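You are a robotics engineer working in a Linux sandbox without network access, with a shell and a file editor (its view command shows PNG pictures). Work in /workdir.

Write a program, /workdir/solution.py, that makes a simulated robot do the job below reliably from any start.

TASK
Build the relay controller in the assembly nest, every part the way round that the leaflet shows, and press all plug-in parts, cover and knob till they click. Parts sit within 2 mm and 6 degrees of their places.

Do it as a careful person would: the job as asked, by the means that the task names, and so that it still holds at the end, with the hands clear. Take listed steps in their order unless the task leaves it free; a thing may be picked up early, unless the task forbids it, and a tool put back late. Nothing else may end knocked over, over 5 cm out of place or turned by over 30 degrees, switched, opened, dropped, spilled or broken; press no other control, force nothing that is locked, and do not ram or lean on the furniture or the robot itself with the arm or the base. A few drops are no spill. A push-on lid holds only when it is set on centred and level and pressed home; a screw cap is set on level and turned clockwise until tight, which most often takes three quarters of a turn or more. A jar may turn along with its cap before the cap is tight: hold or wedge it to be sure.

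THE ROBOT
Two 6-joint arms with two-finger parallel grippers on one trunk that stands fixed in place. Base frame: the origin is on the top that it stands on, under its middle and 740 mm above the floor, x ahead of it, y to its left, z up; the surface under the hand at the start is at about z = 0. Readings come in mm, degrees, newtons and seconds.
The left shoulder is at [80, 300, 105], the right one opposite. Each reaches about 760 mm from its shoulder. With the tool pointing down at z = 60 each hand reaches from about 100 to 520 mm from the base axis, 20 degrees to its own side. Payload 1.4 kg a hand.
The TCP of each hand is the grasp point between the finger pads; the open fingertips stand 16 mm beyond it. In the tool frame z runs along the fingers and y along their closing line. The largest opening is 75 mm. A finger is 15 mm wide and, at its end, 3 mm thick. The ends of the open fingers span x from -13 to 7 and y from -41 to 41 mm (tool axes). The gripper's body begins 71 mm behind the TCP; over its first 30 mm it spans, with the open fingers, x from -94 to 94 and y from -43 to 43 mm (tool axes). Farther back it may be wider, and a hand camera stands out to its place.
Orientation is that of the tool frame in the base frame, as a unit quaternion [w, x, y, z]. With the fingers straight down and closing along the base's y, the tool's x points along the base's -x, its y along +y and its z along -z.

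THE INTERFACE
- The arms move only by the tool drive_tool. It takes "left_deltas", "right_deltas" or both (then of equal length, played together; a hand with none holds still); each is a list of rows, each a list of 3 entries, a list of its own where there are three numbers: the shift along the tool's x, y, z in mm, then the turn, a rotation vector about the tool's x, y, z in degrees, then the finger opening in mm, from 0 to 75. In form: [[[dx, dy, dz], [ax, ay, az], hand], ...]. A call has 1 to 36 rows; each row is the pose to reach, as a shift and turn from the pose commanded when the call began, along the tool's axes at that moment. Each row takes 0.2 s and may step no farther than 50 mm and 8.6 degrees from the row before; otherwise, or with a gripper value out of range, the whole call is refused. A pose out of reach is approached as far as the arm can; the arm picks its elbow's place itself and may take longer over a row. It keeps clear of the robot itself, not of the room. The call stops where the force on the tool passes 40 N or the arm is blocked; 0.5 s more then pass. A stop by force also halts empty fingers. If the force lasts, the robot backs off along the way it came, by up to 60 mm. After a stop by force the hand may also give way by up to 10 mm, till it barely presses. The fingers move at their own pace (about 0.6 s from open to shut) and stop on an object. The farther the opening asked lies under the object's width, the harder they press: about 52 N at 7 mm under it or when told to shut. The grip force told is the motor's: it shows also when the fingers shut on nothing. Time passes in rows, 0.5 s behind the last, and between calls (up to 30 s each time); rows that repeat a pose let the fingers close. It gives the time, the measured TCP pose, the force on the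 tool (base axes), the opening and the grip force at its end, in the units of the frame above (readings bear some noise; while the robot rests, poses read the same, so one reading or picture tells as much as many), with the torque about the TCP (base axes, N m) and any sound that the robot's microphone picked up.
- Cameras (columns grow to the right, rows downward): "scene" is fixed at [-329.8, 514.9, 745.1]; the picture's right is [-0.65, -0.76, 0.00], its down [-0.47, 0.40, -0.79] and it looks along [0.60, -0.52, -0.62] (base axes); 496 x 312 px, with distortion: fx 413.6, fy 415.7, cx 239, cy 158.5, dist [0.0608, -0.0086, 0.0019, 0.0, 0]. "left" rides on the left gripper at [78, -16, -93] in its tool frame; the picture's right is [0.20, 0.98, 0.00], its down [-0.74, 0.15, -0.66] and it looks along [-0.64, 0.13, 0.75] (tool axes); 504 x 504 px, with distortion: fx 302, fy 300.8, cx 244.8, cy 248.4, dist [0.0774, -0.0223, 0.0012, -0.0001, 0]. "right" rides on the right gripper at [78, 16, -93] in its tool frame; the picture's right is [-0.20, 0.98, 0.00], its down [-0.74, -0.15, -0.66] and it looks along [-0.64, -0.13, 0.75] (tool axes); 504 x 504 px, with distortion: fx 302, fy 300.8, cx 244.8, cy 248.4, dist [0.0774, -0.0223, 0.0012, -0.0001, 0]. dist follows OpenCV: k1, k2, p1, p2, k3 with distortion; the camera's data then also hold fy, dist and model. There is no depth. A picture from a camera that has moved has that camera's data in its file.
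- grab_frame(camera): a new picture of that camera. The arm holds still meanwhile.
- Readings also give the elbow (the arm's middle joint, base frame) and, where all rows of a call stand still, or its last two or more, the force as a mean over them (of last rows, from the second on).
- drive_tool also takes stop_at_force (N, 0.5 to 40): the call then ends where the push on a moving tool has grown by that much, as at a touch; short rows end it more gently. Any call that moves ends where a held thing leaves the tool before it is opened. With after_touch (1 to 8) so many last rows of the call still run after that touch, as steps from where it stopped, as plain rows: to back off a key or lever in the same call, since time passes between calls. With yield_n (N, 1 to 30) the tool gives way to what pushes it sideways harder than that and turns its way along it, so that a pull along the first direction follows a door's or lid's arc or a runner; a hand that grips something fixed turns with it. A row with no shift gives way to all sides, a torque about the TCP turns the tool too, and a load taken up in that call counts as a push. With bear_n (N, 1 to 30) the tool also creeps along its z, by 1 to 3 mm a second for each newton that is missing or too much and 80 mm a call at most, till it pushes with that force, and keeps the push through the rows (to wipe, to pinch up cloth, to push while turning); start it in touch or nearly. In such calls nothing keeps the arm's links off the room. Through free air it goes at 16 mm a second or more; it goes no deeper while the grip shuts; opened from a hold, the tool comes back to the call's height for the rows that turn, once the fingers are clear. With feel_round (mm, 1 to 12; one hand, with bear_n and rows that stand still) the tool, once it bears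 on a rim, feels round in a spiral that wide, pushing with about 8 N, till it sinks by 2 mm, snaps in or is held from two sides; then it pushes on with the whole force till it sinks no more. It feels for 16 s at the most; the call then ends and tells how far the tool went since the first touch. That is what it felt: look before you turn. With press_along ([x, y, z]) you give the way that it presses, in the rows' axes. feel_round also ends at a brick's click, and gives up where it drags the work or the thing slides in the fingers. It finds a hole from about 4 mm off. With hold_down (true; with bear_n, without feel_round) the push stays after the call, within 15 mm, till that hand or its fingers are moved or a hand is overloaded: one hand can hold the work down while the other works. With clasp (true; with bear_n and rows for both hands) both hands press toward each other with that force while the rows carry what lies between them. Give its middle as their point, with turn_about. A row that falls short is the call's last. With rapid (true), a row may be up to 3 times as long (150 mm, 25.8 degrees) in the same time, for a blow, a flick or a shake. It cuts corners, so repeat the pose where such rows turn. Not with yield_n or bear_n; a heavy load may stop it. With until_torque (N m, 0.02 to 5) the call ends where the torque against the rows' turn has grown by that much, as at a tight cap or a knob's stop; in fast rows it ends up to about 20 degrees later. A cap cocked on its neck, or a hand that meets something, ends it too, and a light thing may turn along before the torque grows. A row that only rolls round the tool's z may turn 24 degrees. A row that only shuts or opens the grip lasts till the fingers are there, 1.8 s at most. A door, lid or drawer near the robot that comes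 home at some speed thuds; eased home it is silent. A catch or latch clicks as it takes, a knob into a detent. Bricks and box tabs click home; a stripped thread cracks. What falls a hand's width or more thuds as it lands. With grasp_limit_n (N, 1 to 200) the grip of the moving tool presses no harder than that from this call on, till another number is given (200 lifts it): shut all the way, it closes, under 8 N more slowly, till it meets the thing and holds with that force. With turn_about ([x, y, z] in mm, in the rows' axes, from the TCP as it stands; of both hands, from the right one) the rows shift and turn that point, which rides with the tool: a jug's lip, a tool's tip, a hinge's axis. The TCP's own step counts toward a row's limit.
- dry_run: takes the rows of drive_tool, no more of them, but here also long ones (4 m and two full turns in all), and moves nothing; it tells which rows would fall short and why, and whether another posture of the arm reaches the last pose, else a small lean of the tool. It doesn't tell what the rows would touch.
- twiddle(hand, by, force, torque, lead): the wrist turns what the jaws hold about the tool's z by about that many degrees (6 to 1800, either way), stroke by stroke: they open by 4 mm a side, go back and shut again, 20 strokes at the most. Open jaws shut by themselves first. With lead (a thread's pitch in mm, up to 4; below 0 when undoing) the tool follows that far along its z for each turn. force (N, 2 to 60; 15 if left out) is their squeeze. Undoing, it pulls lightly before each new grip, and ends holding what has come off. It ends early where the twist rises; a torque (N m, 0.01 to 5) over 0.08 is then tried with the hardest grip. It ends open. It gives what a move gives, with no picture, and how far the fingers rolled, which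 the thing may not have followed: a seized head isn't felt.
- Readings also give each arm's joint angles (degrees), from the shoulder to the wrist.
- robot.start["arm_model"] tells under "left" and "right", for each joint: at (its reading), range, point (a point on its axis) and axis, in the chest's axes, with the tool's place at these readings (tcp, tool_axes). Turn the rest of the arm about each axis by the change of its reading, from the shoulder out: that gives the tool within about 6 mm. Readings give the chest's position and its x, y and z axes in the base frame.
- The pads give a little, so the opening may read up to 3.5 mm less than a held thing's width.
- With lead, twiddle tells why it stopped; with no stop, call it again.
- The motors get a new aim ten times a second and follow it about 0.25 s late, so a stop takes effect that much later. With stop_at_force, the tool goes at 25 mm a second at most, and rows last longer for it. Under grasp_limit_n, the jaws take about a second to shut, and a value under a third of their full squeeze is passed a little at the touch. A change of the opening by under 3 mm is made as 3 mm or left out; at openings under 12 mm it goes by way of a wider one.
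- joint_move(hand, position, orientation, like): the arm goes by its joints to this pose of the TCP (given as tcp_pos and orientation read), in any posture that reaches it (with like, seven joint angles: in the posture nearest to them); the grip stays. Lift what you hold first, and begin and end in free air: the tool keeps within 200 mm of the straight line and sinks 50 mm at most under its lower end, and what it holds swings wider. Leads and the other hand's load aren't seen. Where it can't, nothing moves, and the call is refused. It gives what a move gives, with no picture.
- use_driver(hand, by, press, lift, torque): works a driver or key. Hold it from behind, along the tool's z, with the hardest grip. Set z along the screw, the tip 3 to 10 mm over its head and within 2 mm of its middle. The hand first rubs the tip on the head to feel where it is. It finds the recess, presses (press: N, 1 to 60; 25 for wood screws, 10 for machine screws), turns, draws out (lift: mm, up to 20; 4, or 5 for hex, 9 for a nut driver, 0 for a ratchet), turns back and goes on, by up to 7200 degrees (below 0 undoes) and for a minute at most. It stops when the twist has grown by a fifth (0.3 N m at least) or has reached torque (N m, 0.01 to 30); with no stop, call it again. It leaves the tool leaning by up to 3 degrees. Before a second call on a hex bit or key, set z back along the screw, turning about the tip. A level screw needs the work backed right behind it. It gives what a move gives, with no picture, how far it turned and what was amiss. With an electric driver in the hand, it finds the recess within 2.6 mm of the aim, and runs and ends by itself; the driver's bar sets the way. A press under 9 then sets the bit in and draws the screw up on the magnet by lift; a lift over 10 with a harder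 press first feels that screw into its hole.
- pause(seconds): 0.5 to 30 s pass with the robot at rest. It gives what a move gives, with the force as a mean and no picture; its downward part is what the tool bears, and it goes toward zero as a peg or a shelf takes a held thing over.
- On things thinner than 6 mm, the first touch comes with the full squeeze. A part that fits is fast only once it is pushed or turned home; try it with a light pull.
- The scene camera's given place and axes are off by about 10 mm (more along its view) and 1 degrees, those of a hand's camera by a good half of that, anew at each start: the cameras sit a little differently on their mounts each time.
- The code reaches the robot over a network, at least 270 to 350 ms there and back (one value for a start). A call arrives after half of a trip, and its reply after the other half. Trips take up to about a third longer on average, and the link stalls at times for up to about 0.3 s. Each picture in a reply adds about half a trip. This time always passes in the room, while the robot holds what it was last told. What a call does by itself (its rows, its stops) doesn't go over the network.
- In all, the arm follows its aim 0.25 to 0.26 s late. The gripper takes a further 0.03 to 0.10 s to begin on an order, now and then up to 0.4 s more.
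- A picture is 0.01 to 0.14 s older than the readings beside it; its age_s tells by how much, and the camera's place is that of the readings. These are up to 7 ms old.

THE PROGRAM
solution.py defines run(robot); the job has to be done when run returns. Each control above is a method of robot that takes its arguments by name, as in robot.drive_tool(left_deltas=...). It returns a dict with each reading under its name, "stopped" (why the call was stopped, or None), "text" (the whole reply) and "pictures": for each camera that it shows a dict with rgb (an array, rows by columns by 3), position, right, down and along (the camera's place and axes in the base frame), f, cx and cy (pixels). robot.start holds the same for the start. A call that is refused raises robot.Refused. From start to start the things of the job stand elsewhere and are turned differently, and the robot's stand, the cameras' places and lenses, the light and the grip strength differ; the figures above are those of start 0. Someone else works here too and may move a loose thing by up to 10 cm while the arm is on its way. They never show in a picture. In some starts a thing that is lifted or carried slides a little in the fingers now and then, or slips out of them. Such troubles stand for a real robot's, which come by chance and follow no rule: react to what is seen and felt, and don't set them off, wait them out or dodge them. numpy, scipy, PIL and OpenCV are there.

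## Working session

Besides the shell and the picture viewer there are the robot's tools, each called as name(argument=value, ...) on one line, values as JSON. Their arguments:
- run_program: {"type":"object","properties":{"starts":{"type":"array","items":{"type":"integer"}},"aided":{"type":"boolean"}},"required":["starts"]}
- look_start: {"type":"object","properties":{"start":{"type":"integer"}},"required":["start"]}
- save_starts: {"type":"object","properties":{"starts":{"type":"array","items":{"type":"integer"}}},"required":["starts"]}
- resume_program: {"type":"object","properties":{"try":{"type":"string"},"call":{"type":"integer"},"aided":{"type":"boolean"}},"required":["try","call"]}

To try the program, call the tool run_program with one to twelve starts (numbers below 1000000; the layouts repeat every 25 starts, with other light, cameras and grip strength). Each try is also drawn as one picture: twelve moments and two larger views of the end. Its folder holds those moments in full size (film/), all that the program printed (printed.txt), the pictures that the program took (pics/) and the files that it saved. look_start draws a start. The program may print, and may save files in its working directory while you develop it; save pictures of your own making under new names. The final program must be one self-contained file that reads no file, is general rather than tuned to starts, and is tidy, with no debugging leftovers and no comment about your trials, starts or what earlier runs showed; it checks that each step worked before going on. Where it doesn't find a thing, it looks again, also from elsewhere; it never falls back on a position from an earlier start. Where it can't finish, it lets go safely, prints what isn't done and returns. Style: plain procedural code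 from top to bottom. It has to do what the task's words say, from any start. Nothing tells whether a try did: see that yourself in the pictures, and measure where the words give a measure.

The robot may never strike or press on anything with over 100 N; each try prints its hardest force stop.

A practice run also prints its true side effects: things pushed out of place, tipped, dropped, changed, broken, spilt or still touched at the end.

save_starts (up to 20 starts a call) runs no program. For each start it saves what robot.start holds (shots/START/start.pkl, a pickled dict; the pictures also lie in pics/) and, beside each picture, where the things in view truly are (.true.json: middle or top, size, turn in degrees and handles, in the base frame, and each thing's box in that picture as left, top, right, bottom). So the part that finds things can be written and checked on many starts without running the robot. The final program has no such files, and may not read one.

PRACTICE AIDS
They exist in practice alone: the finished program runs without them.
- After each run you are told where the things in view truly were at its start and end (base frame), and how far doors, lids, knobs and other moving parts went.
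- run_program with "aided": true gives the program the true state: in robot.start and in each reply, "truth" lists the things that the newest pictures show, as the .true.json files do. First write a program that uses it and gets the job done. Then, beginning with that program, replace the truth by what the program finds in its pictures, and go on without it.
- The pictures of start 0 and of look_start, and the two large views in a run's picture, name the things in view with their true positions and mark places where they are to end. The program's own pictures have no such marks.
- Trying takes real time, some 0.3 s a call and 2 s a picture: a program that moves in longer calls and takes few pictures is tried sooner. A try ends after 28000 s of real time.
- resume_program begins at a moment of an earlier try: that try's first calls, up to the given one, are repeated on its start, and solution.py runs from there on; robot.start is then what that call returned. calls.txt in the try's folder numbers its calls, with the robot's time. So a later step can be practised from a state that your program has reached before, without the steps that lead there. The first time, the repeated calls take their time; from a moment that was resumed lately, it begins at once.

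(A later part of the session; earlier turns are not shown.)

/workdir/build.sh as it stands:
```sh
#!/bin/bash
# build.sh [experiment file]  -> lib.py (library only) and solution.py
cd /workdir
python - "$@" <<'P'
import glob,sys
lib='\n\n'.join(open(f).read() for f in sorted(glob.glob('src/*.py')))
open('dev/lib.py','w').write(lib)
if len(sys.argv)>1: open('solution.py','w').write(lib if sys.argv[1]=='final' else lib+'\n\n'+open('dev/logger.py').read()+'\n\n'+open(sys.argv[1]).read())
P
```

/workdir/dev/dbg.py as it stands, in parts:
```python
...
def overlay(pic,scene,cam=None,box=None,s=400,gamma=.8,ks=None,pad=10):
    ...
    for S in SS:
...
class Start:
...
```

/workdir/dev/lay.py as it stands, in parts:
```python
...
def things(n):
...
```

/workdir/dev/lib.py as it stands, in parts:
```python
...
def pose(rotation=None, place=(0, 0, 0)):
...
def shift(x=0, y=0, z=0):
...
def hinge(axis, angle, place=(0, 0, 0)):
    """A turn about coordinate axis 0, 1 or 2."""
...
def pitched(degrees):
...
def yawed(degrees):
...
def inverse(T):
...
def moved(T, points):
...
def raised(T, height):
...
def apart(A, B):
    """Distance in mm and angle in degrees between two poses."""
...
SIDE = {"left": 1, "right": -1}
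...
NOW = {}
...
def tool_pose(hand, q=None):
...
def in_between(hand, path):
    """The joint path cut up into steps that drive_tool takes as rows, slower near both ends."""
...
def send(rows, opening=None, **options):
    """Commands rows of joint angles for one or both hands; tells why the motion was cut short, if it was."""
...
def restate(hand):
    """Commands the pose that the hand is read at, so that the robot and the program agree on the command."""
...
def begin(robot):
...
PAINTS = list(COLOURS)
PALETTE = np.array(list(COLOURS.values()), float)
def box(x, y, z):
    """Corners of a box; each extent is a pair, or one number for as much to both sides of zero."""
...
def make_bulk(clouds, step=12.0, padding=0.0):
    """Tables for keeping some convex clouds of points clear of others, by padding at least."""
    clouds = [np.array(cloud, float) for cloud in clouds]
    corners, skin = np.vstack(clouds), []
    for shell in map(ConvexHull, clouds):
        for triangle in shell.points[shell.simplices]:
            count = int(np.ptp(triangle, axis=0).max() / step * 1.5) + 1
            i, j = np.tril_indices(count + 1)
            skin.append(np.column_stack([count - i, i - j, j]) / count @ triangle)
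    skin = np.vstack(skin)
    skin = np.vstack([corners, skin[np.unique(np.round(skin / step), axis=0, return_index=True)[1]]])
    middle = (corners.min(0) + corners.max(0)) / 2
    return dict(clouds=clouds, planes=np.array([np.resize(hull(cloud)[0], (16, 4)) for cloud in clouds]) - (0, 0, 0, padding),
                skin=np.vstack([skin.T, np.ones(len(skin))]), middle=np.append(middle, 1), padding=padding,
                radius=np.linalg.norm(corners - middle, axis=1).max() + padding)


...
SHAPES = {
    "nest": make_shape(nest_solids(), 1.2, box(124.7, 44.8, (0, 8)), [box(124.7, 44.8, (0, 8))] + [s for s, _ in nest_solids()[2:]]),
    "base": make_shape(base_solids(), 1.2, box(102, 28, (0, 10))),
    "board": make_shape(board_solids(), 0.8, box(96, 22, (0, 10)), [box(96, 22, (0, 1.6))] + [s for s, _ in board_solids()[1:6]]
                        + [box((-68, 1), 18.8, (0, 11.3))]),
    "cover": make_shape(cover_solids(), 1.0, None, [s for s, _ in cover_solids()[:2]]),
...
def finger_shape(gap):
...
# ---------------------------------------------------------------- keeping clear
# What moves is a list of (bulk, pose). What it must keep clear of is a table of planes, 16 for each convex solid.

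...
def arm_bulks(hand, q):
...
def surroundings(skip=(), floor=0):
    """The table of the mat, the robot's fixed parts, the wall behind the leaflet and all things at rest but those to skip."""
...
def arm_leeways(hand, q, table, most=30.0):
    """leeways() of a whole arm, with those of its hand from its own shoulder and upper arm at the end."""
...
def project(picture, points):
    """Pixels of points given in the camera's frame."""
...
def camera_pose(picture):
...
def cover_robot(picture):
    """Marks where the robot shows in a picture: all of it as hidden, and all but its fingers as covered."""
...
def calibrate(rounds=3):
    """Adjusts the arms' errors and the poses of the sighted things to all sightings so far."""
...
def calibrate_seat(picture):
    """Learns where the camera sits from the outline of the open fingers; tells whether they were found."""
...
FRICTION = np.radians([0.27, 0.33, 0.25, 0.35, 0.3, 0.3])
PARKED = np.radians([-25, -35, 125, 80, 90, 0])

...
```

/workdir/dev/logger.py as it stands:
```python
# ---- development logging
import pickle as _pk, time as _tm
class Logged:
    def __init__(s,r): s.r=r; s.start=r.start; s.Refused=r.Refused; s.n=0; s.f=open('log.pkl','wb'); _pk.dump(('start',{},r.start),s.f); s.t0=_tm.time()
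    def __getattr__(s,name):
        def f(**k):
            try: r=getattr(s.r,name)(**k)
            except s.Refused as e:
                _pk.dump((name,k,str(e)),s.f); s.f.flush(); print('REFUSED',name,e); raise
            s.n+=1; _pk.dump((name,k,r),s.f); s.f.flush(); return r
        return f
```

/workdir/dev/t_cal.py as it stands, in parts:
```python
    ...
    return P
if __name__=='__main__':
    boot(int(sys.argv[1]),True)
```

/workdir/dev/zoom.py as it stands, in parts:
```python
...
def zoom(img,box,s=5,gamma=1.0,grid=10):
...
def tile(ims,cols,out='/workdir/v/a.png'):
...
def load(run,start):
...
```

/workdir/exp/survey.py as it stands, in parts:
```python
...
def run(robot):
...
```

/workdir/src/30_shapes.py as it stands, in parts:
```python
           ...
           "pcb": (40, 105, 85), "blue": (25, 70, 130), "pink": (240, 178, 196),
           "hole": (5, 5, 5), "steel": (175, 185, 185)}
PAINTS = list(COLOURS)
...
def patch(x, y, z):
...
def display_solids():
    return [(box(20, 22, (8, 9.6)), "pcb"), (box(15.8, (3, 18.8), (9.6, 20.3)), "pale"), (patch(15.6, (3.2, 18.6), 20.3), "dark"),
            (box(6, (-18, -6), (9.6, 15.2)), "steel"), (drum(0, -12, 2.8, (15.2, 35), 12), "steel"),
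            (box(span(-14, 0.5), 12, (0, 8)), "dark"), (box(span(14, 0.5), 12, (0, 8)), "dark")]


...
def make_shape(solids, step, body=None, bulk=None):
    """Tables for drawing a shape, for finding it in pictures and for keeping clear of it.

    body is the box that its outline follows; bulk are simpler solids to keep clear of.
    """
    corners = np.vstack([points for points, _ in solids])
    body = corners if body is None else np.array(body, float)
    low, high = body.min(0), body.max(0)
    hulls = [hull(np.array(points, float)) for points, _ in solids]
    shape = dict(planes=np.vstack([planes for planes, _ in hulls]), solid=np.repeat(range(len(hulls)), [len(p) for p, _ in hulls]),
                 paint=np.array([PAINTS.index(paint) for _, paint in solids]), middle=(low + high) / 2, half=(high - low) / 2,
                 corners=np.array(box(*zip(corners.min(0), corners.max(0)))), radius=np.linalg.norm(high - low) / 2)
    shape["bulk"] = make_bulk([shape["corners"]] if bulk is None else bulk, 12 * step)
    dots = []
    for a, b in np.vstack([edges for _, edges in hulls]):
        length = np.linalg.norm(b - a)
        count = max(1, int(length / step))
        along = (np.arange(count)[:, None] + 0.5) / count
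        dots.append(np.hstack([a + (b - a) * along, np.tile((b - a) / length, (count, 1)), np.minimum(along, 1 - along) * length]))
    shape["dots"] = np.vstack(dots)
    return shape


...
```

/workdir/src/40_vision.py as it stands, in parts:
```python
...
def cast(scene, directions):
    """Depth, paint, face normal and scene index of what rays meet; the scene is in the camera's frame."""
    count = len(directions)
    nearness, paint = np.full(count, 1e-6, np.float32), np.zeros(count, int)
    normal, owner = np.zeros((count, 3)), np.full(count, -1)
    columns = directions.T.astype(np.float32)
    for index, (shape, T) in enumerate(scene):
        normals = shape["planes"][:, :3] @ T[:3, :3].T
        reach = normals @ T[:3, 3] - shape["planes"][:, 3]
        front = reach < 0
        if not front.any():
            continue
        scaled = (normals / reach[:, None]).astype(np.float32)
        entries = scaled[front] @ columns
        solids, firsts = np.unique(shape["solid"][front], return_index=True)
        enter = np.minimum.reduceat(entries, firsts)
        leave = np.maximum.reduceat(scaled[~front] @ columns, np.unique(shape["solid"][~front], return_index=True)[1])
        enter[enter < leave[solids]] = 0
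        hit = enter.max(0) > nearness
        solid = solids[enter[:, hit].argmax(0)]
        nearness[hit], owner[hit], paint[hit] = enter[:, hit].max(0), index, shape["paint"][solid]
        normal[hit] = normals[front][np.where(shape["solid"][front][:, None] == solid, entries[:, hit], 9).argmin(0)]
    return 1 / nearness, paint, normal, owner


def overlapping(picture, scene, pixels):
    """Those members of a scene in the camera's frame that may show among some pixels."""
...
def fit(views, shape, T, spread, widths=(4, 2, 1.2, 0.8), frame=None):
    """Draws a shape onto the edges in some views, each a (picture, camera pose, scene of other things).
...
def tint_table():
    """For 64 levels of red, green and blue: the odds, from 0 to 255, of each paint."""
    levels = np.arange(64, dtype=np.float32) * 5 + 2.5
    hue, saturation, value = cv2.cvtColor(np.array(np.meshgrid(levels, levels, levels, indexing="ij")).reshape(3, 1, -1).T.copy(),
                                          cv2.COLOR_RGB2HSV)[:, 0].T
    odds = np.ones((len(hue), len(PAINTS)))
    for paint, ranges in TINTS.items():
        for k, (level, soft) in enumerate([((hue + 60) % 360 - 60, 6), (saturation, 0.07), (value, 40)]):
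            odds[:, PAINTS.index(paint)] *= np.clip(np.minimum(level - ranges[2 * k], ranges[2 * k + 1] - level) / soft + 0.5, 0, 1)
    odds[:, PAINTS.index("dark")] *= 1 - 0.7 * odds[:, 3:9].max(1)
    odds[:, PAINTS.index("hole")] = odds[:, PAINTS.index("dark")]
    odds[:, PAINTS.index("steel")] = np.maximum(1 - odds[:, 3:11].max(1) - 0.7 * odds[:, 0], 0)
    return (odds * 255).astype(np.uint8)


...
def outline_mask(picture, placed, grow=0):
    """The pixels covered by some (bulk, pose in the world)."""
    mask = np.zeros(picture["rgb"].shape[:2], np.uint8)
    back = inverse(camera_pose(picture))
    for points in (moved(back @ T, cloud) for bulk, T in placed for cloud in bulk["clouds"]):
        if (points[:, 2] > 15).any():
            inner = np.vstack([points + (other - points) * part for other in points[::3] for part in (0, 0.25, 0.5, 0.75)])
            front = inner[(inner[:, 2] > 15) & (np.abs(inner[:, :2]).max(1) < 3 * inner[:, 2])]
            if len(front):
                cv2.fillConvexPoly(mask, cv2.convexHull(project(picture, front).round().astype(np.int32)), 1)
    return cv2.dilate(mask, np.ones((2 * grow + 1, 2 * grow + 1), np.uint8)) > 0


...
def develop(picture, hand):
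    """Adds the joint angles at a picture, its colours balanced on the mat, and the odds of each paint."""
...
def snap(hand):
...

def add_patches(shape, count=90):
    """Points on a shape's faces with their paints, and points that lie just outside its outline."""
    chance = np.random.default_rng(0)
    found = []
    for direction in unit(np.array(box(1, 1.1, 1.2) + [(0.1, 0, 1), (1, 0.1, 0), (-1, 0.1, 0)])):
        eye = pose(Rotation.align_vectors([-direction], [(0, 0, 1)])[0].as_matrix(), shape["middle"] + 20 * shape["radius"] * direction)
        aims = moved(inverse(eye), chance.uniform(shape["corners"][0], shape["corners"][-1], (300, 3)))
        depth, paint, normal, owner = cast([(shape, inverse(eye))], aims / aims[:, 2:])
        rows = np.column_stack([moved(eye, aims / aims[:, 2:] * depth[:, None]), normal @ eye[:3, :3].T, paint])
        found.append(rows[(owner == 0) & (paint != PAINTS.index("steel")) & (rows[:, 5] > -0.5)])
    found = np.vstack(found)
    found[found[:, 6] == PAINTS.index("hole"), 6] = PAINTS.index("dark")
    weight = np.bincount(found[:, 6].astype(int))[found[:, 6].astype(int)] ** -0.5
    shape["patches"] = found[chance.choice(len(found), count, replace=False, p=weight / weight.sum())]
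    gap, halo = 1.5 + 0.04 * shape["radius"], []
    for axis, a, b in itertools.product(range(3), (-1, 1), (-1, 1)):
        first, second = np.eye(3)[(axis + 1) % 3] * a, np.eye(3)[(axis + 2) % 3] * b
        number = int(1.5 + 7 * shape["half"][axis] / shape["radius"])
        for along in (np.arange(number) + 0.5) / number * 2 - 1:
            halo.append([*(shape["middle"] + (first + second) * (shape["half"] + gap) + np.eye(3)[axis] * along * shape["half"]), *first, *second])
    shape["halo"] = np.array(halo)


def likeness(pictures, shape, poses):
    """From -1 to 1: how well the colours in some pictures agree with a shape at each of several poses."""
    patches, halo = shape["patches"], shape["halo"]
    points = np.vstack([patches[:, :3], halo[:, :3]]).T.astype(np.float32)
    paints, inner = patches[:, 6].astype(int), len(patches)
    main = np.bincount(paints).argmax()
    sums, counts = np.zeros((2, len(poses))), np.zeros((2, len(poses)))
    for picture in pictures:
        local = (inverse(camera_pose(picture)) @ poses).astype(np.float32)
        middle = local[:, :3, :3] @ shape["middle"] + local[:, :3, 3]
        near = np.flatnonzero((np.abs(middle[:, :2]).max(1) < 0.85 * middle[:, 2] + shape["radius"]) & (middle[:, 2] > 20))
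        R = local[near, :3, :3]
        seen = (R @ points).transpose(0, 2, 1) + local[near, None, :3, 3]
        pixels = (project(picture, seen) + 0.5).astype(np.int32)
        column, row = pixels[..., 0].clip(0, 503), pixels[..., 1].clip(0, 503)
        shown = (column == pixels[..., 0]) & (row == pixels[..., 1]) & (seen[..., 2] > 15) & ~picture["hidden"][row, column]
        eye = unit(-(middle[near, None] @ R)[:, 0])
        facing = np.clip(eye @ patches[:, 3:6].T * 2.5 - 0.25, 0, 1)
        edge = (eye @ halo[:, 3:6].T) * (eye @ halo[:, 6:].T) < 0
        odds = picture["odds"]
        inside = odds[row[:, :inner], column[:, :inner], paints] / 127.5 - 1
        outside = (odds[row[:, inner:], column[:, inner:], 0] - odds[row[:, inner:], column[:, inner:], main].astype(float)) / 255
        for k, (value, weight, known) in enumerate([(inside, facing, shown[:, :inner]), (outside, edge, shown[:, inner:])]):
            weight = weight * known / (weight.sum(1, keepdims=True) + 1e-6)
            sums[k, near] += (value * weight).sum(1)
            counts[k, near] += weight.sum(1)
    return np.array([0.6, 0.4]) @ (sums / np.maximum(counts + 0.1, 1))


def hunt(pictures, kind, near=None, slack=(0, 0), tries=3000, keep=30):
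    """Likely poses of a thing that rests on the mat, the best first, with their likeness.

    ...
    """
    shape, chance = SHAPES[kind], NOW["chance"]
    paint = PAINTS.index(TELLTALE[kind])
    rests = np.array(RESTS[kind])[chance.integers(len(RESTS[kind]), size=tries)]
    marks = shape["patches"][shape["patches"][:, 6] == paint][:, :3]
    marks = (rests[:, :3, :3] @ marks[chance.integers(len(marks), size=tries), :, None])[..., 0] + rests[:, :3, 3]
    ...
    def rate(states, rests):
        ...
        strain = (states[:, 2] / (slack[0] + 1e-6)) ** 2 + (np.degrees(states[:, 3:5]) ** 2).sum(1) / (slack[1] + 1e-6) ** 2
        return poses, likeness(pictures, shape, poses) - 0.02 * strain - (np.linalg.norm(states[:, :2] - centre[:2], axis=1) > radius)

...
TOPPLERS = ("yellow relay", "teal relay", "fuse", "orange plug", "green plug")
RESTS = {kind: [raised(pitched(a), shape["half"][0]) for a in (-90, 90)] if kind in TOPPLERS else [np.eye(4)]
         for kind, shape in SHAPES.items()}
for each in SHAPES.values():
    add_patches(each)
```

```bash
cd /workdir && sed -i 's/PARKED = np.radians(\[-25, -35, 125, 80, 90, 0\])/PARKED = np.radians([-25, -28, 108, 80, 90, 0])/; s/np.resize(hull(cloud)\[0\], (16, 4))/np.resize(hull(cloud)[0], (12, 4))/; s/16 for each convex/12 for each convex/' src/*.py && ./build.sh && cd dev && python - <<'P'
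from dbg import *
from lay import things
L=load(11,0); begin(Start(L)); NOW['gap']={h:0 for h in SIDE}
p0=L[0][2]['pictures']['left']
pts=np.array([t['centre'] for n in range(25) for k,t in things(n) if k!='leaflet'],float); names=[(n,k) for n in range(25) for k,t in things(n) if k!='leaflet']
def seen(q):
    out=[]
    for h in SIDE:
        NOW['joints']={x:np.radians(q) for x in SIDE}
        p=dict(p0,hand=h,joints=np.radians(q),hands={x:(np.radians(q),0) for x in SIDE}); cover_robot(p)
        c=moved(inverse(camera_pose(p)),pts); u=project(p,c); ok=(c[:,2]>0)&(u>20).all(1)&(u<484).all(1)&(np.linalg.norm(c,axis=1)<620)
        hid=cv2.dilate(p['hidden'].astype(np.uint8),np.ones((25,25)))>0
        ui=u.astype(int).clip(0,503); out.append(ok&~hid[ui[:,1],ui[:,0]])
    return np.sum(out,0)
def info(q):
    P=np.vstack([(T@b['skin']).T[:,:3] for b,T in arm_bulks('left',np.radians(q))[:8]]); return (P[:,0]+abs(P[:,1])).max().round(),P[:,0].max().round(),P[:,2].min().round(),arm_leeways('left',np.radians(q),surroundings(),99).min().round()
S=[[0,-22,110,80,90,0],[-15,-25,120,75,120,-110],[-35,-35,110,80,75,60],[-5,-30,115,80,45,90],[-10,-10,80,80,55,110]]
tot=sum(seen(q) for q in S); print([(tot==k).sum() for k in range(4)],len(pts),info(np.degrees(PARKED)))
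rg=np.random.default_rng(0); C=[]
for i in range(500):
    q=np.round(rg.uniform([-75,-45,80,65,35,60],[-10,-10,120,84,100,112])/5)*5
    f=info(q)
    if f[0]<=735 and f[2]>170 and f[3]>35: C.append((q,seen(q),f))
for r in range(3):
    q,s,f=max(C,key=lambda c:np.sum(0.25**tot*(1-0.25**c[1]))); tot=tot+s; print(q,f,[(tot==k).sum() for k in range(4)])
    print([(names[i],pts[i][:2].tolist()) for i in np.flatnonzero(tot==0)][:8])
P
```

```text
[np.int64(8), np.int64(48), np.int64(127), np.int64(74)] 318 (np.float64(691.0), np.float64(290.0), np.float64(179.0), np.float64(38.0))
[-15. -15.  85.  80.  60. 110.] (np.float64(702.0), np.float64(366.0), np.float64(314.0), np.float64(99.0)) [np.int64(6), np.int64(14), np.int64(104), np.int64(80)]
[((8, 'cover'), [799.0, 255.0]), ((9, 'display'), [781.0, -450.0]), ((16, 'teal'), [6.0, 97.0]), ((17, 'cover'), [805.0, 235.0]), ((18, 'cover'), [783.0, 263.0]), ((21, 'cover'), [797.0, 282.0])]
[-10. -20. 110.  85.  45. 105.] (np.float64(613.0), np.float64(327.0), np.float64(225.0), np.float64(83.0)) [np.int64(5), np.int64(9), np.int64(54), np.int64(65)]
[((8, 'cover'), [799.0, 255.0]), ((9, 'display'), [781.0, -450.0]), ((17, 'cover'), [805.0, 235.0]), ((18, 'cover'), [783.0, 263.0]), ((21, 'cover'), [797.0, 282.0])]
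[-10. -20.  95.  80.  80.  75.] (np.float64(696.0), np.float64(329.0), np.float64(242.0), np.float64(99.0)) [np.int64(5), np.int64(6), np.int64(8), np.int64(69)]
[((8, 'cover'), [799.0, 255.0]), ((9, 'display'), [781.0, -450.0]), ((17, 'cover'), [805.0, 235.0]), ((18, 'cover'), [783.0, 263.0]), ((21, 'cover'), [797.0, 282.0])]
```

```bash
cd /workdir && cat > src/70_finding.py <<'P'
# ---------------------------------------------------------------- finding things
# A thing is a dict: its name, kind and pose, the pose in which it would rest at the origin, whether it lies
# flat on the mat, its grip (its pose in the tool frame) while it is held, and whether it is built in.

PARTS = ["base", "board", "yellow relay", "teal relay", "second yellow relay", "fuse", "display", "cover", "knob",
         "orange plug", "green plug"]
LARGE = ("nest", "tray", "board", "cover", "base")
SURVEY = np.radians([[0, -22, 110, 80, 90, 0], [-15, -25, 120, 75, 120, -110], [-35, -35, 110, 80, 75, 60],
                     [-10, -20, 95, 80, 80, 75], [-10, -10, 80, 80, 55, 110], [-5, -30, 115, 80, 45, 90]])


def kind_of(name):
    return name.replace("second ", "")


def middle_of(thing):
    return moved(thing["pose"], SHAPES[thing["kind"]]["middle"])


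def record(name, T, sightings=(), flat=False):
    """Notes a thing at a new place, with what some views told of it."""
    kind = kind_of(name)
    rest = max(RESTS[kind], key=lambda rest: rest[2, :3] @ T[2, :3])
    thing = NOW["things"][name] = dict(name=name, kind=kind, pose=T, rest=rest, flat=flat, built=False)
    NOW["sightings"] += [dict(s, thing=thing) for s in sightings if s["found"] > 0.55 * s["sought"] and s["found"] > 15]
    return thing


def views_of(name, pictures):
    scene = [(SHAPES[t["kind"]], t["pose"]) for t in NOW["things"].values() if t["name"] != name]
    return [(p, camera_pose(p), scene + [(finger_shape(gap), tool_pose(hand, q)) for hand, (q, gap) in p["hands"].items()])
            for p in pictures]


def showing(pictures, point, margin=10):
    """Those pictures in which a point may show."""
    kept = []
    for picture in pictures:
        seen = moved(inverse(camera_pose(picture)), point)
        column, row = project(picture, seen).astype(int)
        if seen[2] > 30 and margin <= min(column, row) and max(column, row) < 504 - margin and not picture["robot"][row, column]:
            kept.append(picture)
    return kept


def hide_others(name, pictures):
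    """Hides the known things, so that they aren't taken for the named one."""
    known = [(MARK if t["kind"] == "nest" and name not in LARGE else SHAPES[t["kind"]]["bulk"], t["pose"])
             for t in NOW["things"].values() if t["name"] != name and t["kind"] != "tray"]
    for picture in pictures:
        picture["hidden"] = picture["robot"] | outline_mask(picture, known, 1)


def variants(kind, T):
    """The poses in which a shape would have about the same outline as at T."""
    centre = pose(None, SHAPES[kind]["middle"])
    turns = [np.eye(4)] if kind in ("knob", "tray") else [np.eye(4), yawed(180)]
    if kind == "display":
        turns = [yawed(angle) for angle in (0, 90, 180, 270)]
    if kind in TOPPLERS:
        turns = [hinge(0, np.radians(angle)) @ turn for angle in range(0, 360, 180 if kind == "fuse" else 90)
                 for turn in turns[:1 if kind == "fuse" else 2]]
    return [T @ centre @ turn @ inverse(centre) for turn in turns]


def agreement(views, shape, T, centre):
    """Square mm, round a centre, in which the pictures show the colours that a shape at T would give."""
    total, step = 0.0, shape["radius"] / 22
    grid = np.mgrid[-28:29, -28:29].reshape(2, -1).T
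    grid = grid[np.linalg.norm(grid, axis=1) < 28] * step
    for picture, camera, others in views:
        back = inverse(camera)
        points = moved(back, centre) + np.column_stack([grid, np.zeros(len(grid))])
        pixels = project(picture, points)
        column, row = pixels.round().astype(int).clip(0, 503).T
        shown = (pixels > 0).all(1) & (pixels < 503).all(1) & (points[:, 2] > 20) & ~picture["robot"][row, column]
        if shown.any():
            scene = [(shape, back @ T)] + overlapping(picture, [(s, back @ P) for s, P in others], pixels[shown])
            paint = cast(scene, points[shown] / points[shown, 2:])[1]
            total += picture["odds"][row[shown], column[shown], paint].sum() / 255 * step ** 2
    return total


def identify(name, pictures, seeds, spread=(4, 4, 3, 10, 10, 10)):
    """Fits every variant of some rough poses: (score, pose, quality, sightings) for each, the best first."""
    kind, views = kind_of(name), views_of(name, pictures)
    shape, results = SHAPES[kind], []
    centre = moved(seeds[0], shape["middle"])
    for seed in seeds:
        for start in variants(kind, seed):
            T, quality, sightings = fit(views, shape, start, spread, (5, 3, 1.8, 1.2, 0.8))
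            edges = sum((s["found"] - 0.5 * s["sought"]) * s["seen"][2, 3] / 60 for s in sightings)
            results.append((agreement(views, shape, T, centre) + edges, T, quality, sightings))
    return sorted(results, key=lambda result: -result[0])


def search(name, pictures, near=None):
    """Likely poses of a thing in some pictures, with their likeness."""
    hide_others(name, pictures)
    kind = kind_of(name)
    return hunt(pictures, kind, near, (6, 14) if kind in TOPPLERS else (4, 4), 3000 if near is None else 1500, 24)


def find_large(name, pictures):
    """Finds a large thing in single pictures, while the arms' errors are still unknown."""
    hide_others(name, pictures)
    found = []
    for picture in pictures:
        seeds = [T for T, score in hunt([picture], name, slack=(15, 3), tries=1500, keep=15)[:2] if score > 0.25]
        for seed in seeds:
            best = identify(name, [picture], [seed], (10, 10, 15, 3, 3, 4))[0]
            if best[2] > 0.75:
                found.append(best)
                break
    alike = [[r for r in found if apart(r[1], T)[0] < 70 and apart(r[1], T)[1] < 15] for _, T, _, _ in found]
    best = max(alike, key=lambda group: sum(r[3][0]["found"] for r in group), default=None)
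    if best:
        record(name, best[0][1], [r[3][0] for r in best], flat=True)


def find_leaflet(pictures):
    """The leaflet stands somewhere behind the nest, and faces it."""
    hide_others("leaflet", pictures)
    T = NOW["things"]["nest"]["pose"] @ shift(y=300)
    for reach in (140, 25):
        steps = np.linspace(-reach, reach, 15)
        poses = np.array([T @ shift(x, y) @ yawed(turn) for x in steps for y in steps for turn in steps[1::3] / 20])
        scores = likeness(pictures, SHAPES["leaflet"], poses)
        T = poses[scores.argmax()]
    record("leaflet", T)
    return scores.max()


def survey():
    """Looks all round from safe postures, learns the arms' errors and notes everything that shows."""
    for hand in SIDE:
        calibrate_seat(develop(NOW["robot"].start["pictures"][hand], hand))
        restate(hand)
    pictures = []
    for k, q in enumerate(SURVEY):
        send({hand: in_between(hand, [NOW["command"][hand], q]) for hand in SIDE}, 0 if k else 35)
        pictures += [snap(hand) for hand in SIDE]
    for picture in pictures[:2]:
        calibrate_seat(picture)
    study(pictures)


def study(pictures):
    for picture in pictures:
        cover_robot(picture)
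    for name in LARGE:
        find_large(name, pictures)
    calibrate(8)
    for picture in pictures:
        cover_robot(picture)
    for name in [name for name in LARGE if name in NOW["things"]]:
        old = NOW["things"][name]
        _, T, _, _ = identify(name, pictures, [old["pose"]])[0]
        NOW["sightings"] = [s for s in NOW["sightings"] if s["thing"] is not old]
        record(name, T, [s for view in views_of(name, pictures) for s in fit([view], SHAPES[name], T, (3, 3, 3, 1, 1, 1))[2]
                         if s["found"] > 0.7 * s["sought"]], flat=True)
    calibrate(5)
    print("leaflet", find_leaflet(pictures))
    for name in ["bin"] + [name for name in PARTS if name != "knob"] + ["knob"]:
        if name not in NOW["things"]:
            for T, score in search(name, pictures)[:1]:
                print(name, round(score, 2), end="; ")
                if score > 0.5:
                    record(name, T)
P
python - <<'P'
s=open('/workdir/src/40_vision.py').read()
s=s.replace('''for each in SHAPES.values():
    add_patches(each)''','''for each in SHAPES.values():
    add_patches(each)
SHAPES["leaflet"].update(
    patches=np.array([(x, -96.5 + 0.5075 * z, z, 0, -0.89, 0.45, PAINTS.index("pale")) for z in (3, 9, 20, 45) for x in np.linspace(-205, 205, 21)]),
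    halo=np.array([(x, y, 0, 0, 0, 1, 0, 0, -1) for x, y in [*itertools.product(np.linspace(-205, 205, 15), (-102, -115)),
                                                           *itertools.product((-230, -217, 217, 230), (-98, -92, -86, -80))]]))''')
open('/workdir/src/40_vision.py','w').write(s)
s=open('/workdir/src/35_bulk.py').read()
s=s.replace('RAIL = ','MARK = make_bulk([box((-125, -111), 10, (7, 9))])\nRAIL = ',1)
open('/workdir/src/35_bulk.py','w').write(s)
P
./build.sh; cd dev; cat > t_sur.py <<'P'
from dbg import *
from lay import things as truth
import t_cal
def report(n):
    tr=truth(n); out=[]
    for name in PARTS+['tray','bin','leaflet']:
        th=NOW['things'].get(name)
        if not th: out.append(name+':MISSING'); continue
        key=th['kind'].split()[0]; c=middle_of(th)
        d=min([np.linalg.norm(c[:2]-t['centre'][:2]) for k,t in tr if k==key] or [-1])
        out.append('%s:%.0f'%(name[:4],d))
    N=NOW['things']['nest']['pose']; print('\n  ',n,round(np.degrees(np.arctan2(N[1,0],N[0,0]))),' '.join(out))
if __name__=='__main__':
  for n in map(int,sys.argv[1:]):
    P=t_cal.pictures(11,n); t=time.time()
    for p in P[:4]: calibrate_seat(p)
    study(P[2:]); print('t %.1f'%(time.time()-t),end=''); report(n)
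P
(python t_sur.py 0 1 2 3 4 5 > /tmp/a.txt 2>&1 &  python t_sur.py 8 9 10 12 16 21 > /tmp/b.txt 2>&1; wait); cat /tmp/a.txt /tmp/b.txt
```

```text
leaflet 0.8857959492894516
bin 0.69; yellow relay 0.85; teal relay 0.69; second yellow relay 0.82; fuse 0.26; display 0.54; orange plug 0.87; green plug 0.92; knob 0.81; t 18.3
   0 -90 base:10 boar:13 yell:13 teal:10 seco:11 fuse:MISSING disp:8 cove:14 knob:10 oran:9 gree:10 tray:9 bin:11 leaf:38
leaflet 0.8669233265077199
bin 0.73; yellow relay 0.84; teal relay 0.88; second yellow relay 0.8; fuse 0.89; display 0.55; orange plug 0.85; green plug 0.87; knob 0.76; t 24.1
   1 -88 base:12 boar:17 yell:6 teal:9 seco:11 fuse:13 disp:603 cove:15 knob:14 oran:15 gree:-1 tray:9 bin:19 leaf:40
leaflet 0.7991382197783322
bin 0.68; yellow relay 0.81; teal relay 0.56; second yellow relay 0.72; fuse 0.89; display 0.36; orange plug 0.76; green plug 0.92; knob 0.76; t 20.1
   2 -135 base:7 boar:10 yell:8 teal:6 seco:13 fuse:8 display:MISSING cove:10 knob:7 oran:6 gree:10 tray:8 bin:2 leaf:32
leaflet 0.8776019360260651
bin 0.74; yellow relay 0.87; teal relay 0.92; second yellow relay 0.69; fuse 0.53; display 0.37; orange plug 0.87; green plug 0.84; knob 0.78; t 17.2
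   3 -135 base:8 boar:12 yell:14 teal:10 seco:8 fuse:14 display:MISSING cove:11 knob:10 oran:13 gree:13 tray:11 bin:10 leaf:37
leaflet 0.7794601436334435
bin 0.68; yellow relay 0.8; teal relay 0.63; second yellow relay 0.59; fuse 0.54; display 0.42; orange plug 0.8; green plug 0.75; knob 0.77; t 18.3
   4 -136 base:9 boar:9 yell:7 teal:7 seco:11 fuse:-1 display:MISSING cove:10 knob:9 oran:7 gree:9 tray:9 bin:13 leaf:31
leaflet 0.8544106369035217
bin 0.74; yellow relay 0.82; teal relay 0.64; second yellow relay 0.82; fuse 0.56; display 0.4; orange plug 0.87; green plug 0.96; knob 0.79; t 20.5
   5 -91 base:6 boar:8 yell:11 teal:3 seco:7 fuse:6 display:MISSING cove:9 knob:4 oran:7 gree:6 tray:6 bin:14 leaf:31
leaflet 0.707227099611428
bin 0.67; yellow relay 0.76; teal relay 0.54; second yellow relay 0.56; fuse 0.91; display 0.44; orange plug 0.82; green plug 0.76; knob 0.76; t 19.4
   8 -135 base:11 boar:11 yell:12 teal:724 seco:8 fuse:8 display:MISSING cove:13 knob:10 oran:11 gree:10 tray:9 bin:0 leaf:32
leaflet 0.8282020075205919
bin 0.42; yellow relay 0.83; teal relay 0.95; second yellow relay 0.53; fuse 0.91; display 0.53; orange plug 0.85; green plug 0.97; knob 0.73; t 23.6
   9 -46 base:16 boar:19 yell:29 teal:32 seco:20 fuse:26 disp:28 cove:16 knob:26 oran:23 gree:22 tray:26 bin:MISSING leaf:43
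leaflet 0.8066601468336267
bin 0.69; yellow relay 0.85; teal relay 0.73; second yellow relay 0.55; fuse 0.9; display 0.46; orange plug 0.57; green plug 0.93; knob 0.68; t 22.3
   10 -134 base:13 boar:16 yell:13 teal:8 seco:10 fuse:-1 display:MISSING cove:17 knob:10 oran:11 gree:10 tray:5 bin:20 leaf:42
leaflet 0.8485173408198284
bin 0.72; yellow relay 0.82; teal relay 0.41; second yellow relay 0.78; fuse 0.89; display 0.34; orange plug 0.88; green plug 0.85; knob 0.78; t 19.1
   12 -89 base:12 boar:14 yell:2 teal relay:MISSING seco:211 fuse:8 display:MISSING cove:19 knob:10 oran:10 gree:7 tray:6 bin:13 leaf:32
leaflet 0.8627386084155908
bin 0.69; yellow relay 0.78; teal relay 0.8; second yellow relay 0.76; fuse 0.89; display 0.36; orange plug 0.86; green plug 0.91; knob 0.76; t 17.4
   16 -135 base:8 boar:4 yell:3 teal:9 seco:3 fuse:3 display:MISSING cove:4 knob:3 oran:3 gree:2 tray:2 bin:5 leaf:24
leaflet 0.8739849838530591
bin 0.74; yellow relay 0.84; teal relay 0.96; second yellow relay 0.8; fuse 0.89; display 0.47; orange plug 0.77; green plug 0.93; knob 0.77; t 20.1
   21 -135 base:6 boar:3 yell:2 teal:-1 seco:4 fuse:3 display:MISSING cove:2 knob:3 oran:1 gree:4 tray:2 bin:2 leaf:27
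```

```bash
cd /workdir/dev && cat > /tmp/c.py <<'P'
import sys; sys.path.insert(0,'/workdir/dev')
from dbg import *
import t_cal,cProfile,pstats
from lay import things as truth
ims=[]
for n,kind in ((12,'display'),(3,'display'),(12,'teal'),(8,'teal'),(12,'yellow')):
    P=t_cal.pictures(11,n); st=pickle.loads(pickle.load(open('st11.pkl','rb'))[n]); NOW['learnt']=st['learnt'] if isinstance(st,dict) else st[0]
    c=np.array([t['centre'] for k,t in truth(n) if k==kind][-1],float); row=[]
    for p in showing(P[2:],c)[:4]:
        u=project(p,moved(inverse(camera_pose(p)),c)).astype(int); b=(u[0]-30,u[1]-30,u[0]+30,u[1]+30); o=p['odds'][...,:11]
        row+=[zoom(p['rgb'],b,3,grid=0),zoom(np.where(o.max(2,keepdims=True)>100,PALETTE[o.argmax(2)],(255,0,255)).astype(np.uint8),b,3,grid=0)]
    ims+=row+[row[0]*0]*(8-len(row))
tile(ims,8)
for p in P[:4]: calibrate_seat(p)
cProfile.run('study(P[2:])','/tmp/pr'); pstats.Stats('/tmp/pr').sort_stats('cumtime').print_stats(16)
P
python /tmp/c.py | cut -c1-150 | tail -24
```

```text
         2605338 function calls (2605330 primitive calls) in 14.308 seconds

   Ordered by: cumulative time
   List reduced from 331 to 16 due to restriction <16>

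   ncalls  tottime  percall  cumtime  percall filename:lineno(function)
        1    0.000    0.000   14.312   14.312 {built-in method builtins.exec}
        1    0.000    0.000   14.312   14.312 <string>:1(<module>)
        1    0.001    0.001   14.312   14.312 /workdir/dev/lib.py:1266(study)
      171    0.084    0.000    8.953    0.052 /workdir/dev/lib.py:655(fit)
       53    0.002    0.000    8.340    0.157 /workdir/dev/lib.py:1202(identify)
        5    0.002    0.000    6.805    1.361 /workdir/dev/lib.py:1222(find_large)
     1259    0.336    0.000    6.455    0.005 /workdir/dev/lib.py:591(edge_samples)
     4601    1.109    0.000    5.540    0.001 /workdir/dev/lib.py:554(cast)
       79    0.162    0.002    3.897    0.049 /workdir/dev/lib.py:816(hunt)
    20472    3.858    0.000    3.858    0.000 {method 'reduceat' of 'numpy.ufunc' objects}
      438    0.299    0.001    3.126    0.007 /workdir/dev/lib.py:849(rate)
      440    1.625    0.004    2.903    0.007 /workdir/dev/lib.py:787(likeness)
        9    0.000    0.000    2.326    0.258 /workdir/dev/lib.py:1215(search)
      887    0.436    0.000    1.821    0.002 /workdir/dev/lib.py:623(find_edges)
     2661    0.009    0.000    1.717    0.001 /workdir/dev/lib.py:611(<genexpr>)
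   119798    1.206    0.000    1.206    0.000 {method 'reduce' of 'numpy.ufunc' objects}
```

View /workdir/v/a.png

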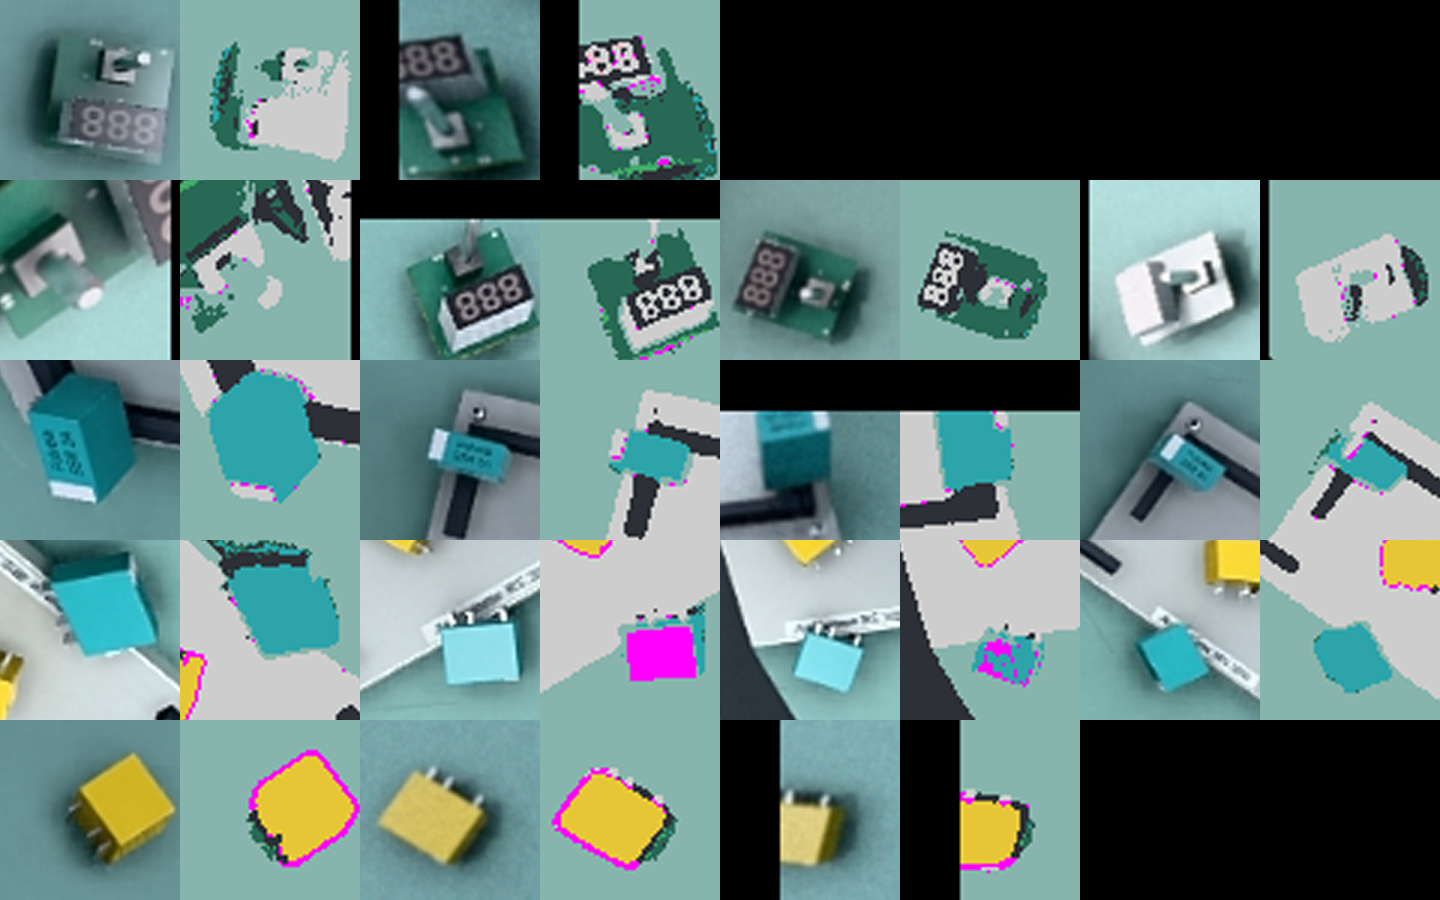

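```bash
cd /workdir && python - <<'P'
s=open('src/30_shapes.py').read()
s=s.replace('''shape = dict(planes=np.vstack([planes for planes, _ in hulls]), solid=np.repeat(range(len(hulls)), [len(p) for p, _ in hulls]),
                 paint=''','''shape = dict(planes=np.array([np.vstack([planes] + [(0, 0, 0, -1)] * (24 - len(planes))) for planes, _ in hulls]),
                 paint=''')
s=s.replace('"hole": (5, 5, 5), "steel": (175, 185, 185)}','"hole": (5, 5, 5), "steel": (180, 185, 188), "digits": (60, 58, 62)}')
s=s.replace('(box(15.8, (3, 18.8), (9.6, 20.3)), "pale"), (patch(15.6, (3.2, 18.6), 20.3), "dark")','(box(15.8, (3, 18.8), (9.6, 20.3)), "steel"), (patch(15.6, (3.2, 18.6), 20.3), "digits")')
open('src/30_shapes.py','w').write(s)
s=open('src/40_vision.py').read()
a=s.index('        normals = shape["planes"][:, :3] @ T'); b=s.index('    return 1 / nearness')
s=s[:a]+'''        planes = shape["planes"] @ inverse(T)
        scaled = (planes[..., :3] / -planes[..., 3:]).astype(np.float32)
        front, solids = planes[..., 3] > 0, np.arange(len(planes))[:, None]
        sides = []
        for side, filler in ((front, 9), (~front & planes[..., :3].any(2), -9)):
            order = np.argsort(~side, 1, "stable")[:, :max(1, side.sum(1).max())]
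            rows = np.where(side[solids, order, None], scaled[solids, order], np.float32([0, 0, filler]))
            sides.append((order, (rows.reshape(-1, 3) @ columns).reshape(*order.shape, count)))
        enter = sides[0][1].min(1)
        enter[(enter < sides[1][1].max(1)) | (enter > 1)] = 0
        hit = np.flatnonzero(enter.max(0) > nearness)
        solid = enter[:, hit].argmax(0)
        nearness[hit], owner[hit], paint[hit] = enter[solid, hit], index, shape["paint"][solid]
        normal[hit] = planes[solid, sides[0][0][solid, sides[0][1][solid, :, hit].argmin(1)], :3]
'''+s[b:]
s=s.replace('''    odds[:, PAINTS.index("steel")] = np''','''    odds[:, PAINTS.index("steel")] = odds[:, PAINTS.index("digits")] = np''')
s=s.replace('def add_patches(shape, count=90):','def add_patches(shape, count=60):')
s=s.replace('''    found[found[:, 6] == PAINTS.index("hole"), 6] = PAINTS.index("dark")
''','''    found = found[(found[:, 6] != PAINTS.index("steel")) | (shape is SHAPES["display"])]
''').replace('''(owner == 0) & (paint != PAINTS.index("steel")) & (rows[:, 5] > -0.5)''','''(owner == 0) & (rows[:, 5] > -0.5)''')
s=s.replace('''    sums, counts = np.zeros((2, len(poses))), np.zeros((2, len(poses)))
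''','''    total, trust = np.zeros(len(poses)), np.zeros(len(poses))
''')
a=s.index('        outside = (odds[row[:, inner:]'); b=s.index('def hunt(')
s=s[:a]+'''        outside = (picture["ground"][row[:, inner:], column[:, inner:]] - odds[row[:, inner:], column[:, inner:], main].astype(float)) / 255
        score, share = 0, 1
        for value, weight, known, part in [(inside, facing, shown[:, :inner], 0.6), (outside, edge, shown[:, inner:], 0.4)]:
            score = score + part * (value * weight * known).sum(1) / ((weight * known).sum(1) + 1e-6)
            share = share * (weight * known).sum(1) / (weight.sum(1) + 1e-6)
        total[near] += score * share * (2 + score) ** 2
        trust[near] += share * (2 + score) ** 2
    return total / np.maximum(trust + 0.6, 5.0)


'''+s[b:]
s=s.replace('''    cover_robot(picture)
    return picture''','''    picture["ground"] = picture["odds"][..., 0]
    cover_robot(picture)
    return picture''')
s=s.replace('''    rests = np.array(RESTS[kind])[chance.integers(len(RESTS[kind]), size=tries)]
''','''    rests = np.array(RESTS[kind])[np.where(chance.random(tries) < 0.6, chance.integers(2, size=tries), chance.integers(6, size=tries)) % len(RESTS[kind])]
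''')
s=s.replace('''RESTS = {kind: [raised(pitched(a), shape["half"][0]) for a in (-90, 90)] if kind in TOPPLERS else [np.eye(4)]
         for kind, shape in SHAPES.items()}''','''LYING = [pitched(-90), pitched(90)] + [hinge(0, np.radians(angle)) for angle in (0, 90, 180, 270)]
RESTS = {kind: [raised(T, -moved(T, shape["corners"])[:, 2].min()) for T in LYING] if kind in TOPPLERS else [np.eye(4)]
         for kind, shape in SHAPES.items()}''')
s=s.replace('''        return poses, likeness(pictures, shape, poses) - 0.02 * strain''','''        strain += 3 * (np.abs(rests[:, 2, 0]) < 0.5) * (kind in TOPPLERS)
        return poses, likeness(pictures, shape, poses) - 0.02 * strain''')
open('src/40_vision.py','w').write(s)
s=open('src/70_finding.py').read()
s=s.replace('''    for picture in pictures:
        picture["hidden"] = picture["robot"] | outline_mask(picture, known, 1)
''','''    low = [(SHAPES[kind]["bulk"], NOW["things"][kind]["pose"]) for kind in ("nest", "tray") if kind in NOW["things"] and kind != name]
    for picture in pictures:
        picture["hidden"] = picture["robot"] | outline_mask(picture, known, 1)
        picture["ground"] = np.maximum(picture["odds"][..., 0], outline_mask(picture, low, 1) * np.uint8(200))
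''')
s=s.replace("(6, 14) if kind in TOPPLERS else (4, 4)","(8, 16) if kind in TOPPLERS else (4, 4)")
open('src/70_finding.py','w').write(s)
s=open('src/40_vision.py').read()
a=s.index('    for points in (moved(back @ T, cloud)'); b=s.index('    return cv2.dilate(mask')
s=s[:a]+'''    for bulk, T in placed:
        x, y, z = (back @ T @ bulk["middle"])[:3]
        for cloud in bulk["clouds"] if max(abs(x), abs(y)) - z < 1.5 * bulk["radius"] else []:
            points = moved(back @ T, cloud)
            if points[:, 2].min() < 40:
                points = np.vstack([(points[::3, None] + (points - points[::3, None]) * part).reshape(-1, 3) for part in (0.25, 0.5, 0.75, 1)])
            points = points[(points[:, 2] > 15) & (np.abs(points[:, :2]).max(1) < 3 * points[:, 2])]
            if len(points):
                cv2.fillConvexPoly(mask, cv2.convexHull(project(picture, points).round().astype(np.int32)), 1)
'''+s[b:]
open('src/40_vision.py','w').write(s)
P
./build.sh; cd dev; export OMP_NUM_THREADS=1 OPENBLAS_NUM_THREADS=1; (python t_sur.py 0 1 2 3 4 5 > /tmp/a.txt 2>&1 &  python t_sur.py 8 9 10 12 16 21 > /tmp/b.txt 2>&1; wait); cat /tmp/a.txt /tmp/b.txt | grep -v ^leaf | sed 's/ relay//g; s/ plug//g; s/base:[0-9]* boar:[0-9]*//'
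```

```text
bin 0.76; yellow 0.83; teal 0.77; second yellow 0.83; fuse 0.78; display 0.53; orange 0.89; green 0.93; knob 0.81; t 8.8
   0 -90  yell:13 teal:10 seco:9 fuse:10 disp:8 cove:14 knob:10 oran:8 gree:10 tray:9 bin:5 leaf:38
bin 0.75; yellow 0.87; teal 0.9; second yellow 0.81; fuse 0.88; display 0.45; orange 0.88; green 0.87; knob 0.78; t 9.8
   1 -88  yell:6 teal:9 seco:11 fuse:13 display:MISSING cove:15 knob:13 oran:14 gree:-1 tray:9 bin:16 leaf:40
bin 0.73; yellow 0.84; teal 0.83; second yellow 0.83; fuse 0.91; display 0.42; orange 0.74; green 0.93; knob 0.77; t 8.8
   2 -135  yell:12 teal:6 seco:8 fuse:7 display:MISSING cove:10 knob:7 oran:7 gree:10 tray:8 bin:2 leaf:32
bin 0.77; yellow 0.88; teal 0.95; second yellow 0.84; fuse 0.87; display 0.45; orange 0.91; green 0.89; knob 0.76; t 9.6
   3 -135  yell:14 teal:11 seco:8 fuse:14 display:MISSING cove:11 knob:8 oran:12 gree:13 tray:11 bin:7 leaf:37
bin 0.72; yellow 0.8; teal 0.74; second yellow 0.68; fuse 0.67; display 0.39; orange 0.84; green 0.8; knob 0.8; t 9.3
   4 -136  yell:7 teal:6 seco:11 fuse:-1 display:MISSING cove:9 knob:9 oran:7 gree:8 tray:9 bin:16 leaf:31
bin 0.77; yellow 0.84; teal 0.78; second yellow 0.84; fuse 0.88; display 0.43; orange 0.87; green 0.96; knob 0.77; t 9.1
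   5 -91  yell:13 teal:2 seco:5 fuse:7 display:MISSING cove:9 knob:5 oran:7 gree:6 tray:6 bin:14 leaf:31
bin 0.7; yellow 0.86; teal 0.72; second yellow 0.77; fuse 0.92; display 0.46; orange 0.83; green 0.85; knob 0.79; t 9.2
   8 -135  yell:8 teal:17 seco:11 fuse:9 display:MISSING cove:13 knob:9 oran:11 gree:7 tray:9 bin:3 leaf:34
bin 0.41; yellow 0.84; teal 0.95; second yellow 0.81; fuse 0.92; display 0.48; orange 0.89; green 0.98; knob 0.73; t 9.5
   9 -46  yell:22 teal:33 seco:30 fuse:26 display:MISSING cove:16 knob:26 oran:21 gree:21 tray:26 bin:MISSING leaf:47
bin 0.73; yellow 0.87; teal 0.82; second yellow 0.87; fuse 0.89; display 0.55; orange 0.62; green 0.93; knob 0.7; t 9.5
   10 -134  yell:10 teal:9 seco:13 fuse:-1 disp:10 cove:17 knob:10 oran:10 gree:14 tray:5 bin:19 leaf:42
bin 0.72; yellow 0.86; teal 0.73; second yellow 0.74; fuse 0.84; display 0.26; orange 0.88; green 0.89; knob 0.8; t 10.0
   12 -89  yell:5 teal:9 seco:209 fuse:7 display:MISSING cove:14 knob:8 oran:10 gree:8 tray:6 bin:4 leaf:32
bin 0.73; yellow 0.8; teal 0.87; second yellow 0.77; fuse 0.89; display 0.31; orange 0.85; green 0.9; knob 0.79; t 9.7
   16 -135  yell:2 teal:6 seco:3 fuse:4 display:MISSING cove:4 knob:2 oran:2 gree:3 tray:2 bin:4 leaf:24
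bin 0.77; yellow 0.84; teal 0.96; second yellow 0.83; fuse 0.91; display 0.46; orange 0.79; green 0.94; knob 0.77; t 8.5
   21 -135  yell:1 teal:-1 seco:3 fuse:2 display:MISSING cove:2 knob:3 oran:3 gree:2 tray:2 bin:3 leaf:27
```

```bash
cd /workdir/dev && cat > /tmp/c.py <<'P'
import sys,io,contextlib; sys.path.insert(0,'/workdir/dev')
from dbg import *
import t_cal
from lay import things as truth
ims=[]
for n in map(int,sys.argv[1:]):
    P=t_cal.pictures(11,n)
    for p in P[:4]: calibrate_seat(p)
    with contextlib.redirect_stdout(io.StringIO()): study(P[2:])
    pickle.dump({k:NOW[k] for k in('learnt','things','sightings')},open(f'/tmp/st{n}.pkl','wb'))
    c=np.array([t['centre'] for k,t in truth(n) if k=='display'][-1],float)
    R=search('display',P[2:]); print(n,[(round(s,2),int(np.linalg.norm(T[:2,3]-c[:2]))) for T,s in R[:6]])
    T=search('display',P[2:],(c,40))[0]; print('   near',round(T[1],2),[round(likeness([p],SHAPES['display'],T[0][None])[0],2) for p in showing(P[2:],c)])
    ims+=[overlay(p,[(SHAPES['display'],T[0])],s=180) for p in showing(P[2:],c)[:3]]
pickle.dump(ims,open(f'/tmp/ims{sys.argv[1]}.pkl','wb'))
P
export OMP_NUM_THREADS=1 OPENBLAS_NUM_THREADS=1; (python /tmp/c.py 1 2 3 4  > /tmp/a.txt 2>&1 &  python /tmp/c.py 5 8 12 16 > /tmp/b.txt 2>&1; wait); cat /tmp/a.txt /tmp/b.txt | sed 's/np.float64//g'; python -c "
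from dbg import *
tile(pickle.load(open('/tmp/ims1.pkl','rb'))+pickle.load(open('/tmp/ims5.pkl','rb')),8)"
```

```text
1 [((0.43), 13), ((0.4), 15), ((0.34), 16), ((0.25), 599), ((0.21), 577), ((0.19), 24)]
   near 0.46 [(0.24), (0.61), (0.44), (0.37)]
2 [((0.43), 7), ((0.32), 4), ((0.29), 5)]
   near 0.42 [(0.32), (0.2), (0.44), (0.71), (0.11)]
3 [((0.44), 11), ((0.28), 17), ((0.23), 7), ((0.21), 18), ((0.19), 16), ((0.17), 13)]
   near 0.44 [(0.31), (0.43), (0.44), (0.52), (0.1)]
4 [((0.4), 11), ((0.26), 16), ((0.24), 218), ((0.22), 371), ((0.17), 344), ((0.17), 16)]
   near 0.4 [(0.27), (0.46), (0.55), (0.09)]
5 [((0.47), 4), ((0.34), 14), ((0.28), 3), ((0.25), 12)]
   near 0.45 [(0.54), (0.35)]
8 [((0.47), 8), ((0.35), 7), ((0.29), 13), ((0.26), 7), ((0.22), 9), ((0.22), 7)]
   near 0.48 [(0.56), (0.25), (0.63), (0.21), (0.51)]
12 [((0.27), 2), ((0.25), 6), ((0.24), 8), ((0.23), 12), ((0.22), 200), ((0.17), 7)]
   near 0.27 [(0.08), (0.43)]
16 [((0.31), 6), ((0.28), 3), ((0.27), 11), ((0.22), 414), ((0.21), 11), ((0.17), 7)]
   near 0.31 [(0.22), (0.38), (0.21), (0.32), (0.36)]
```

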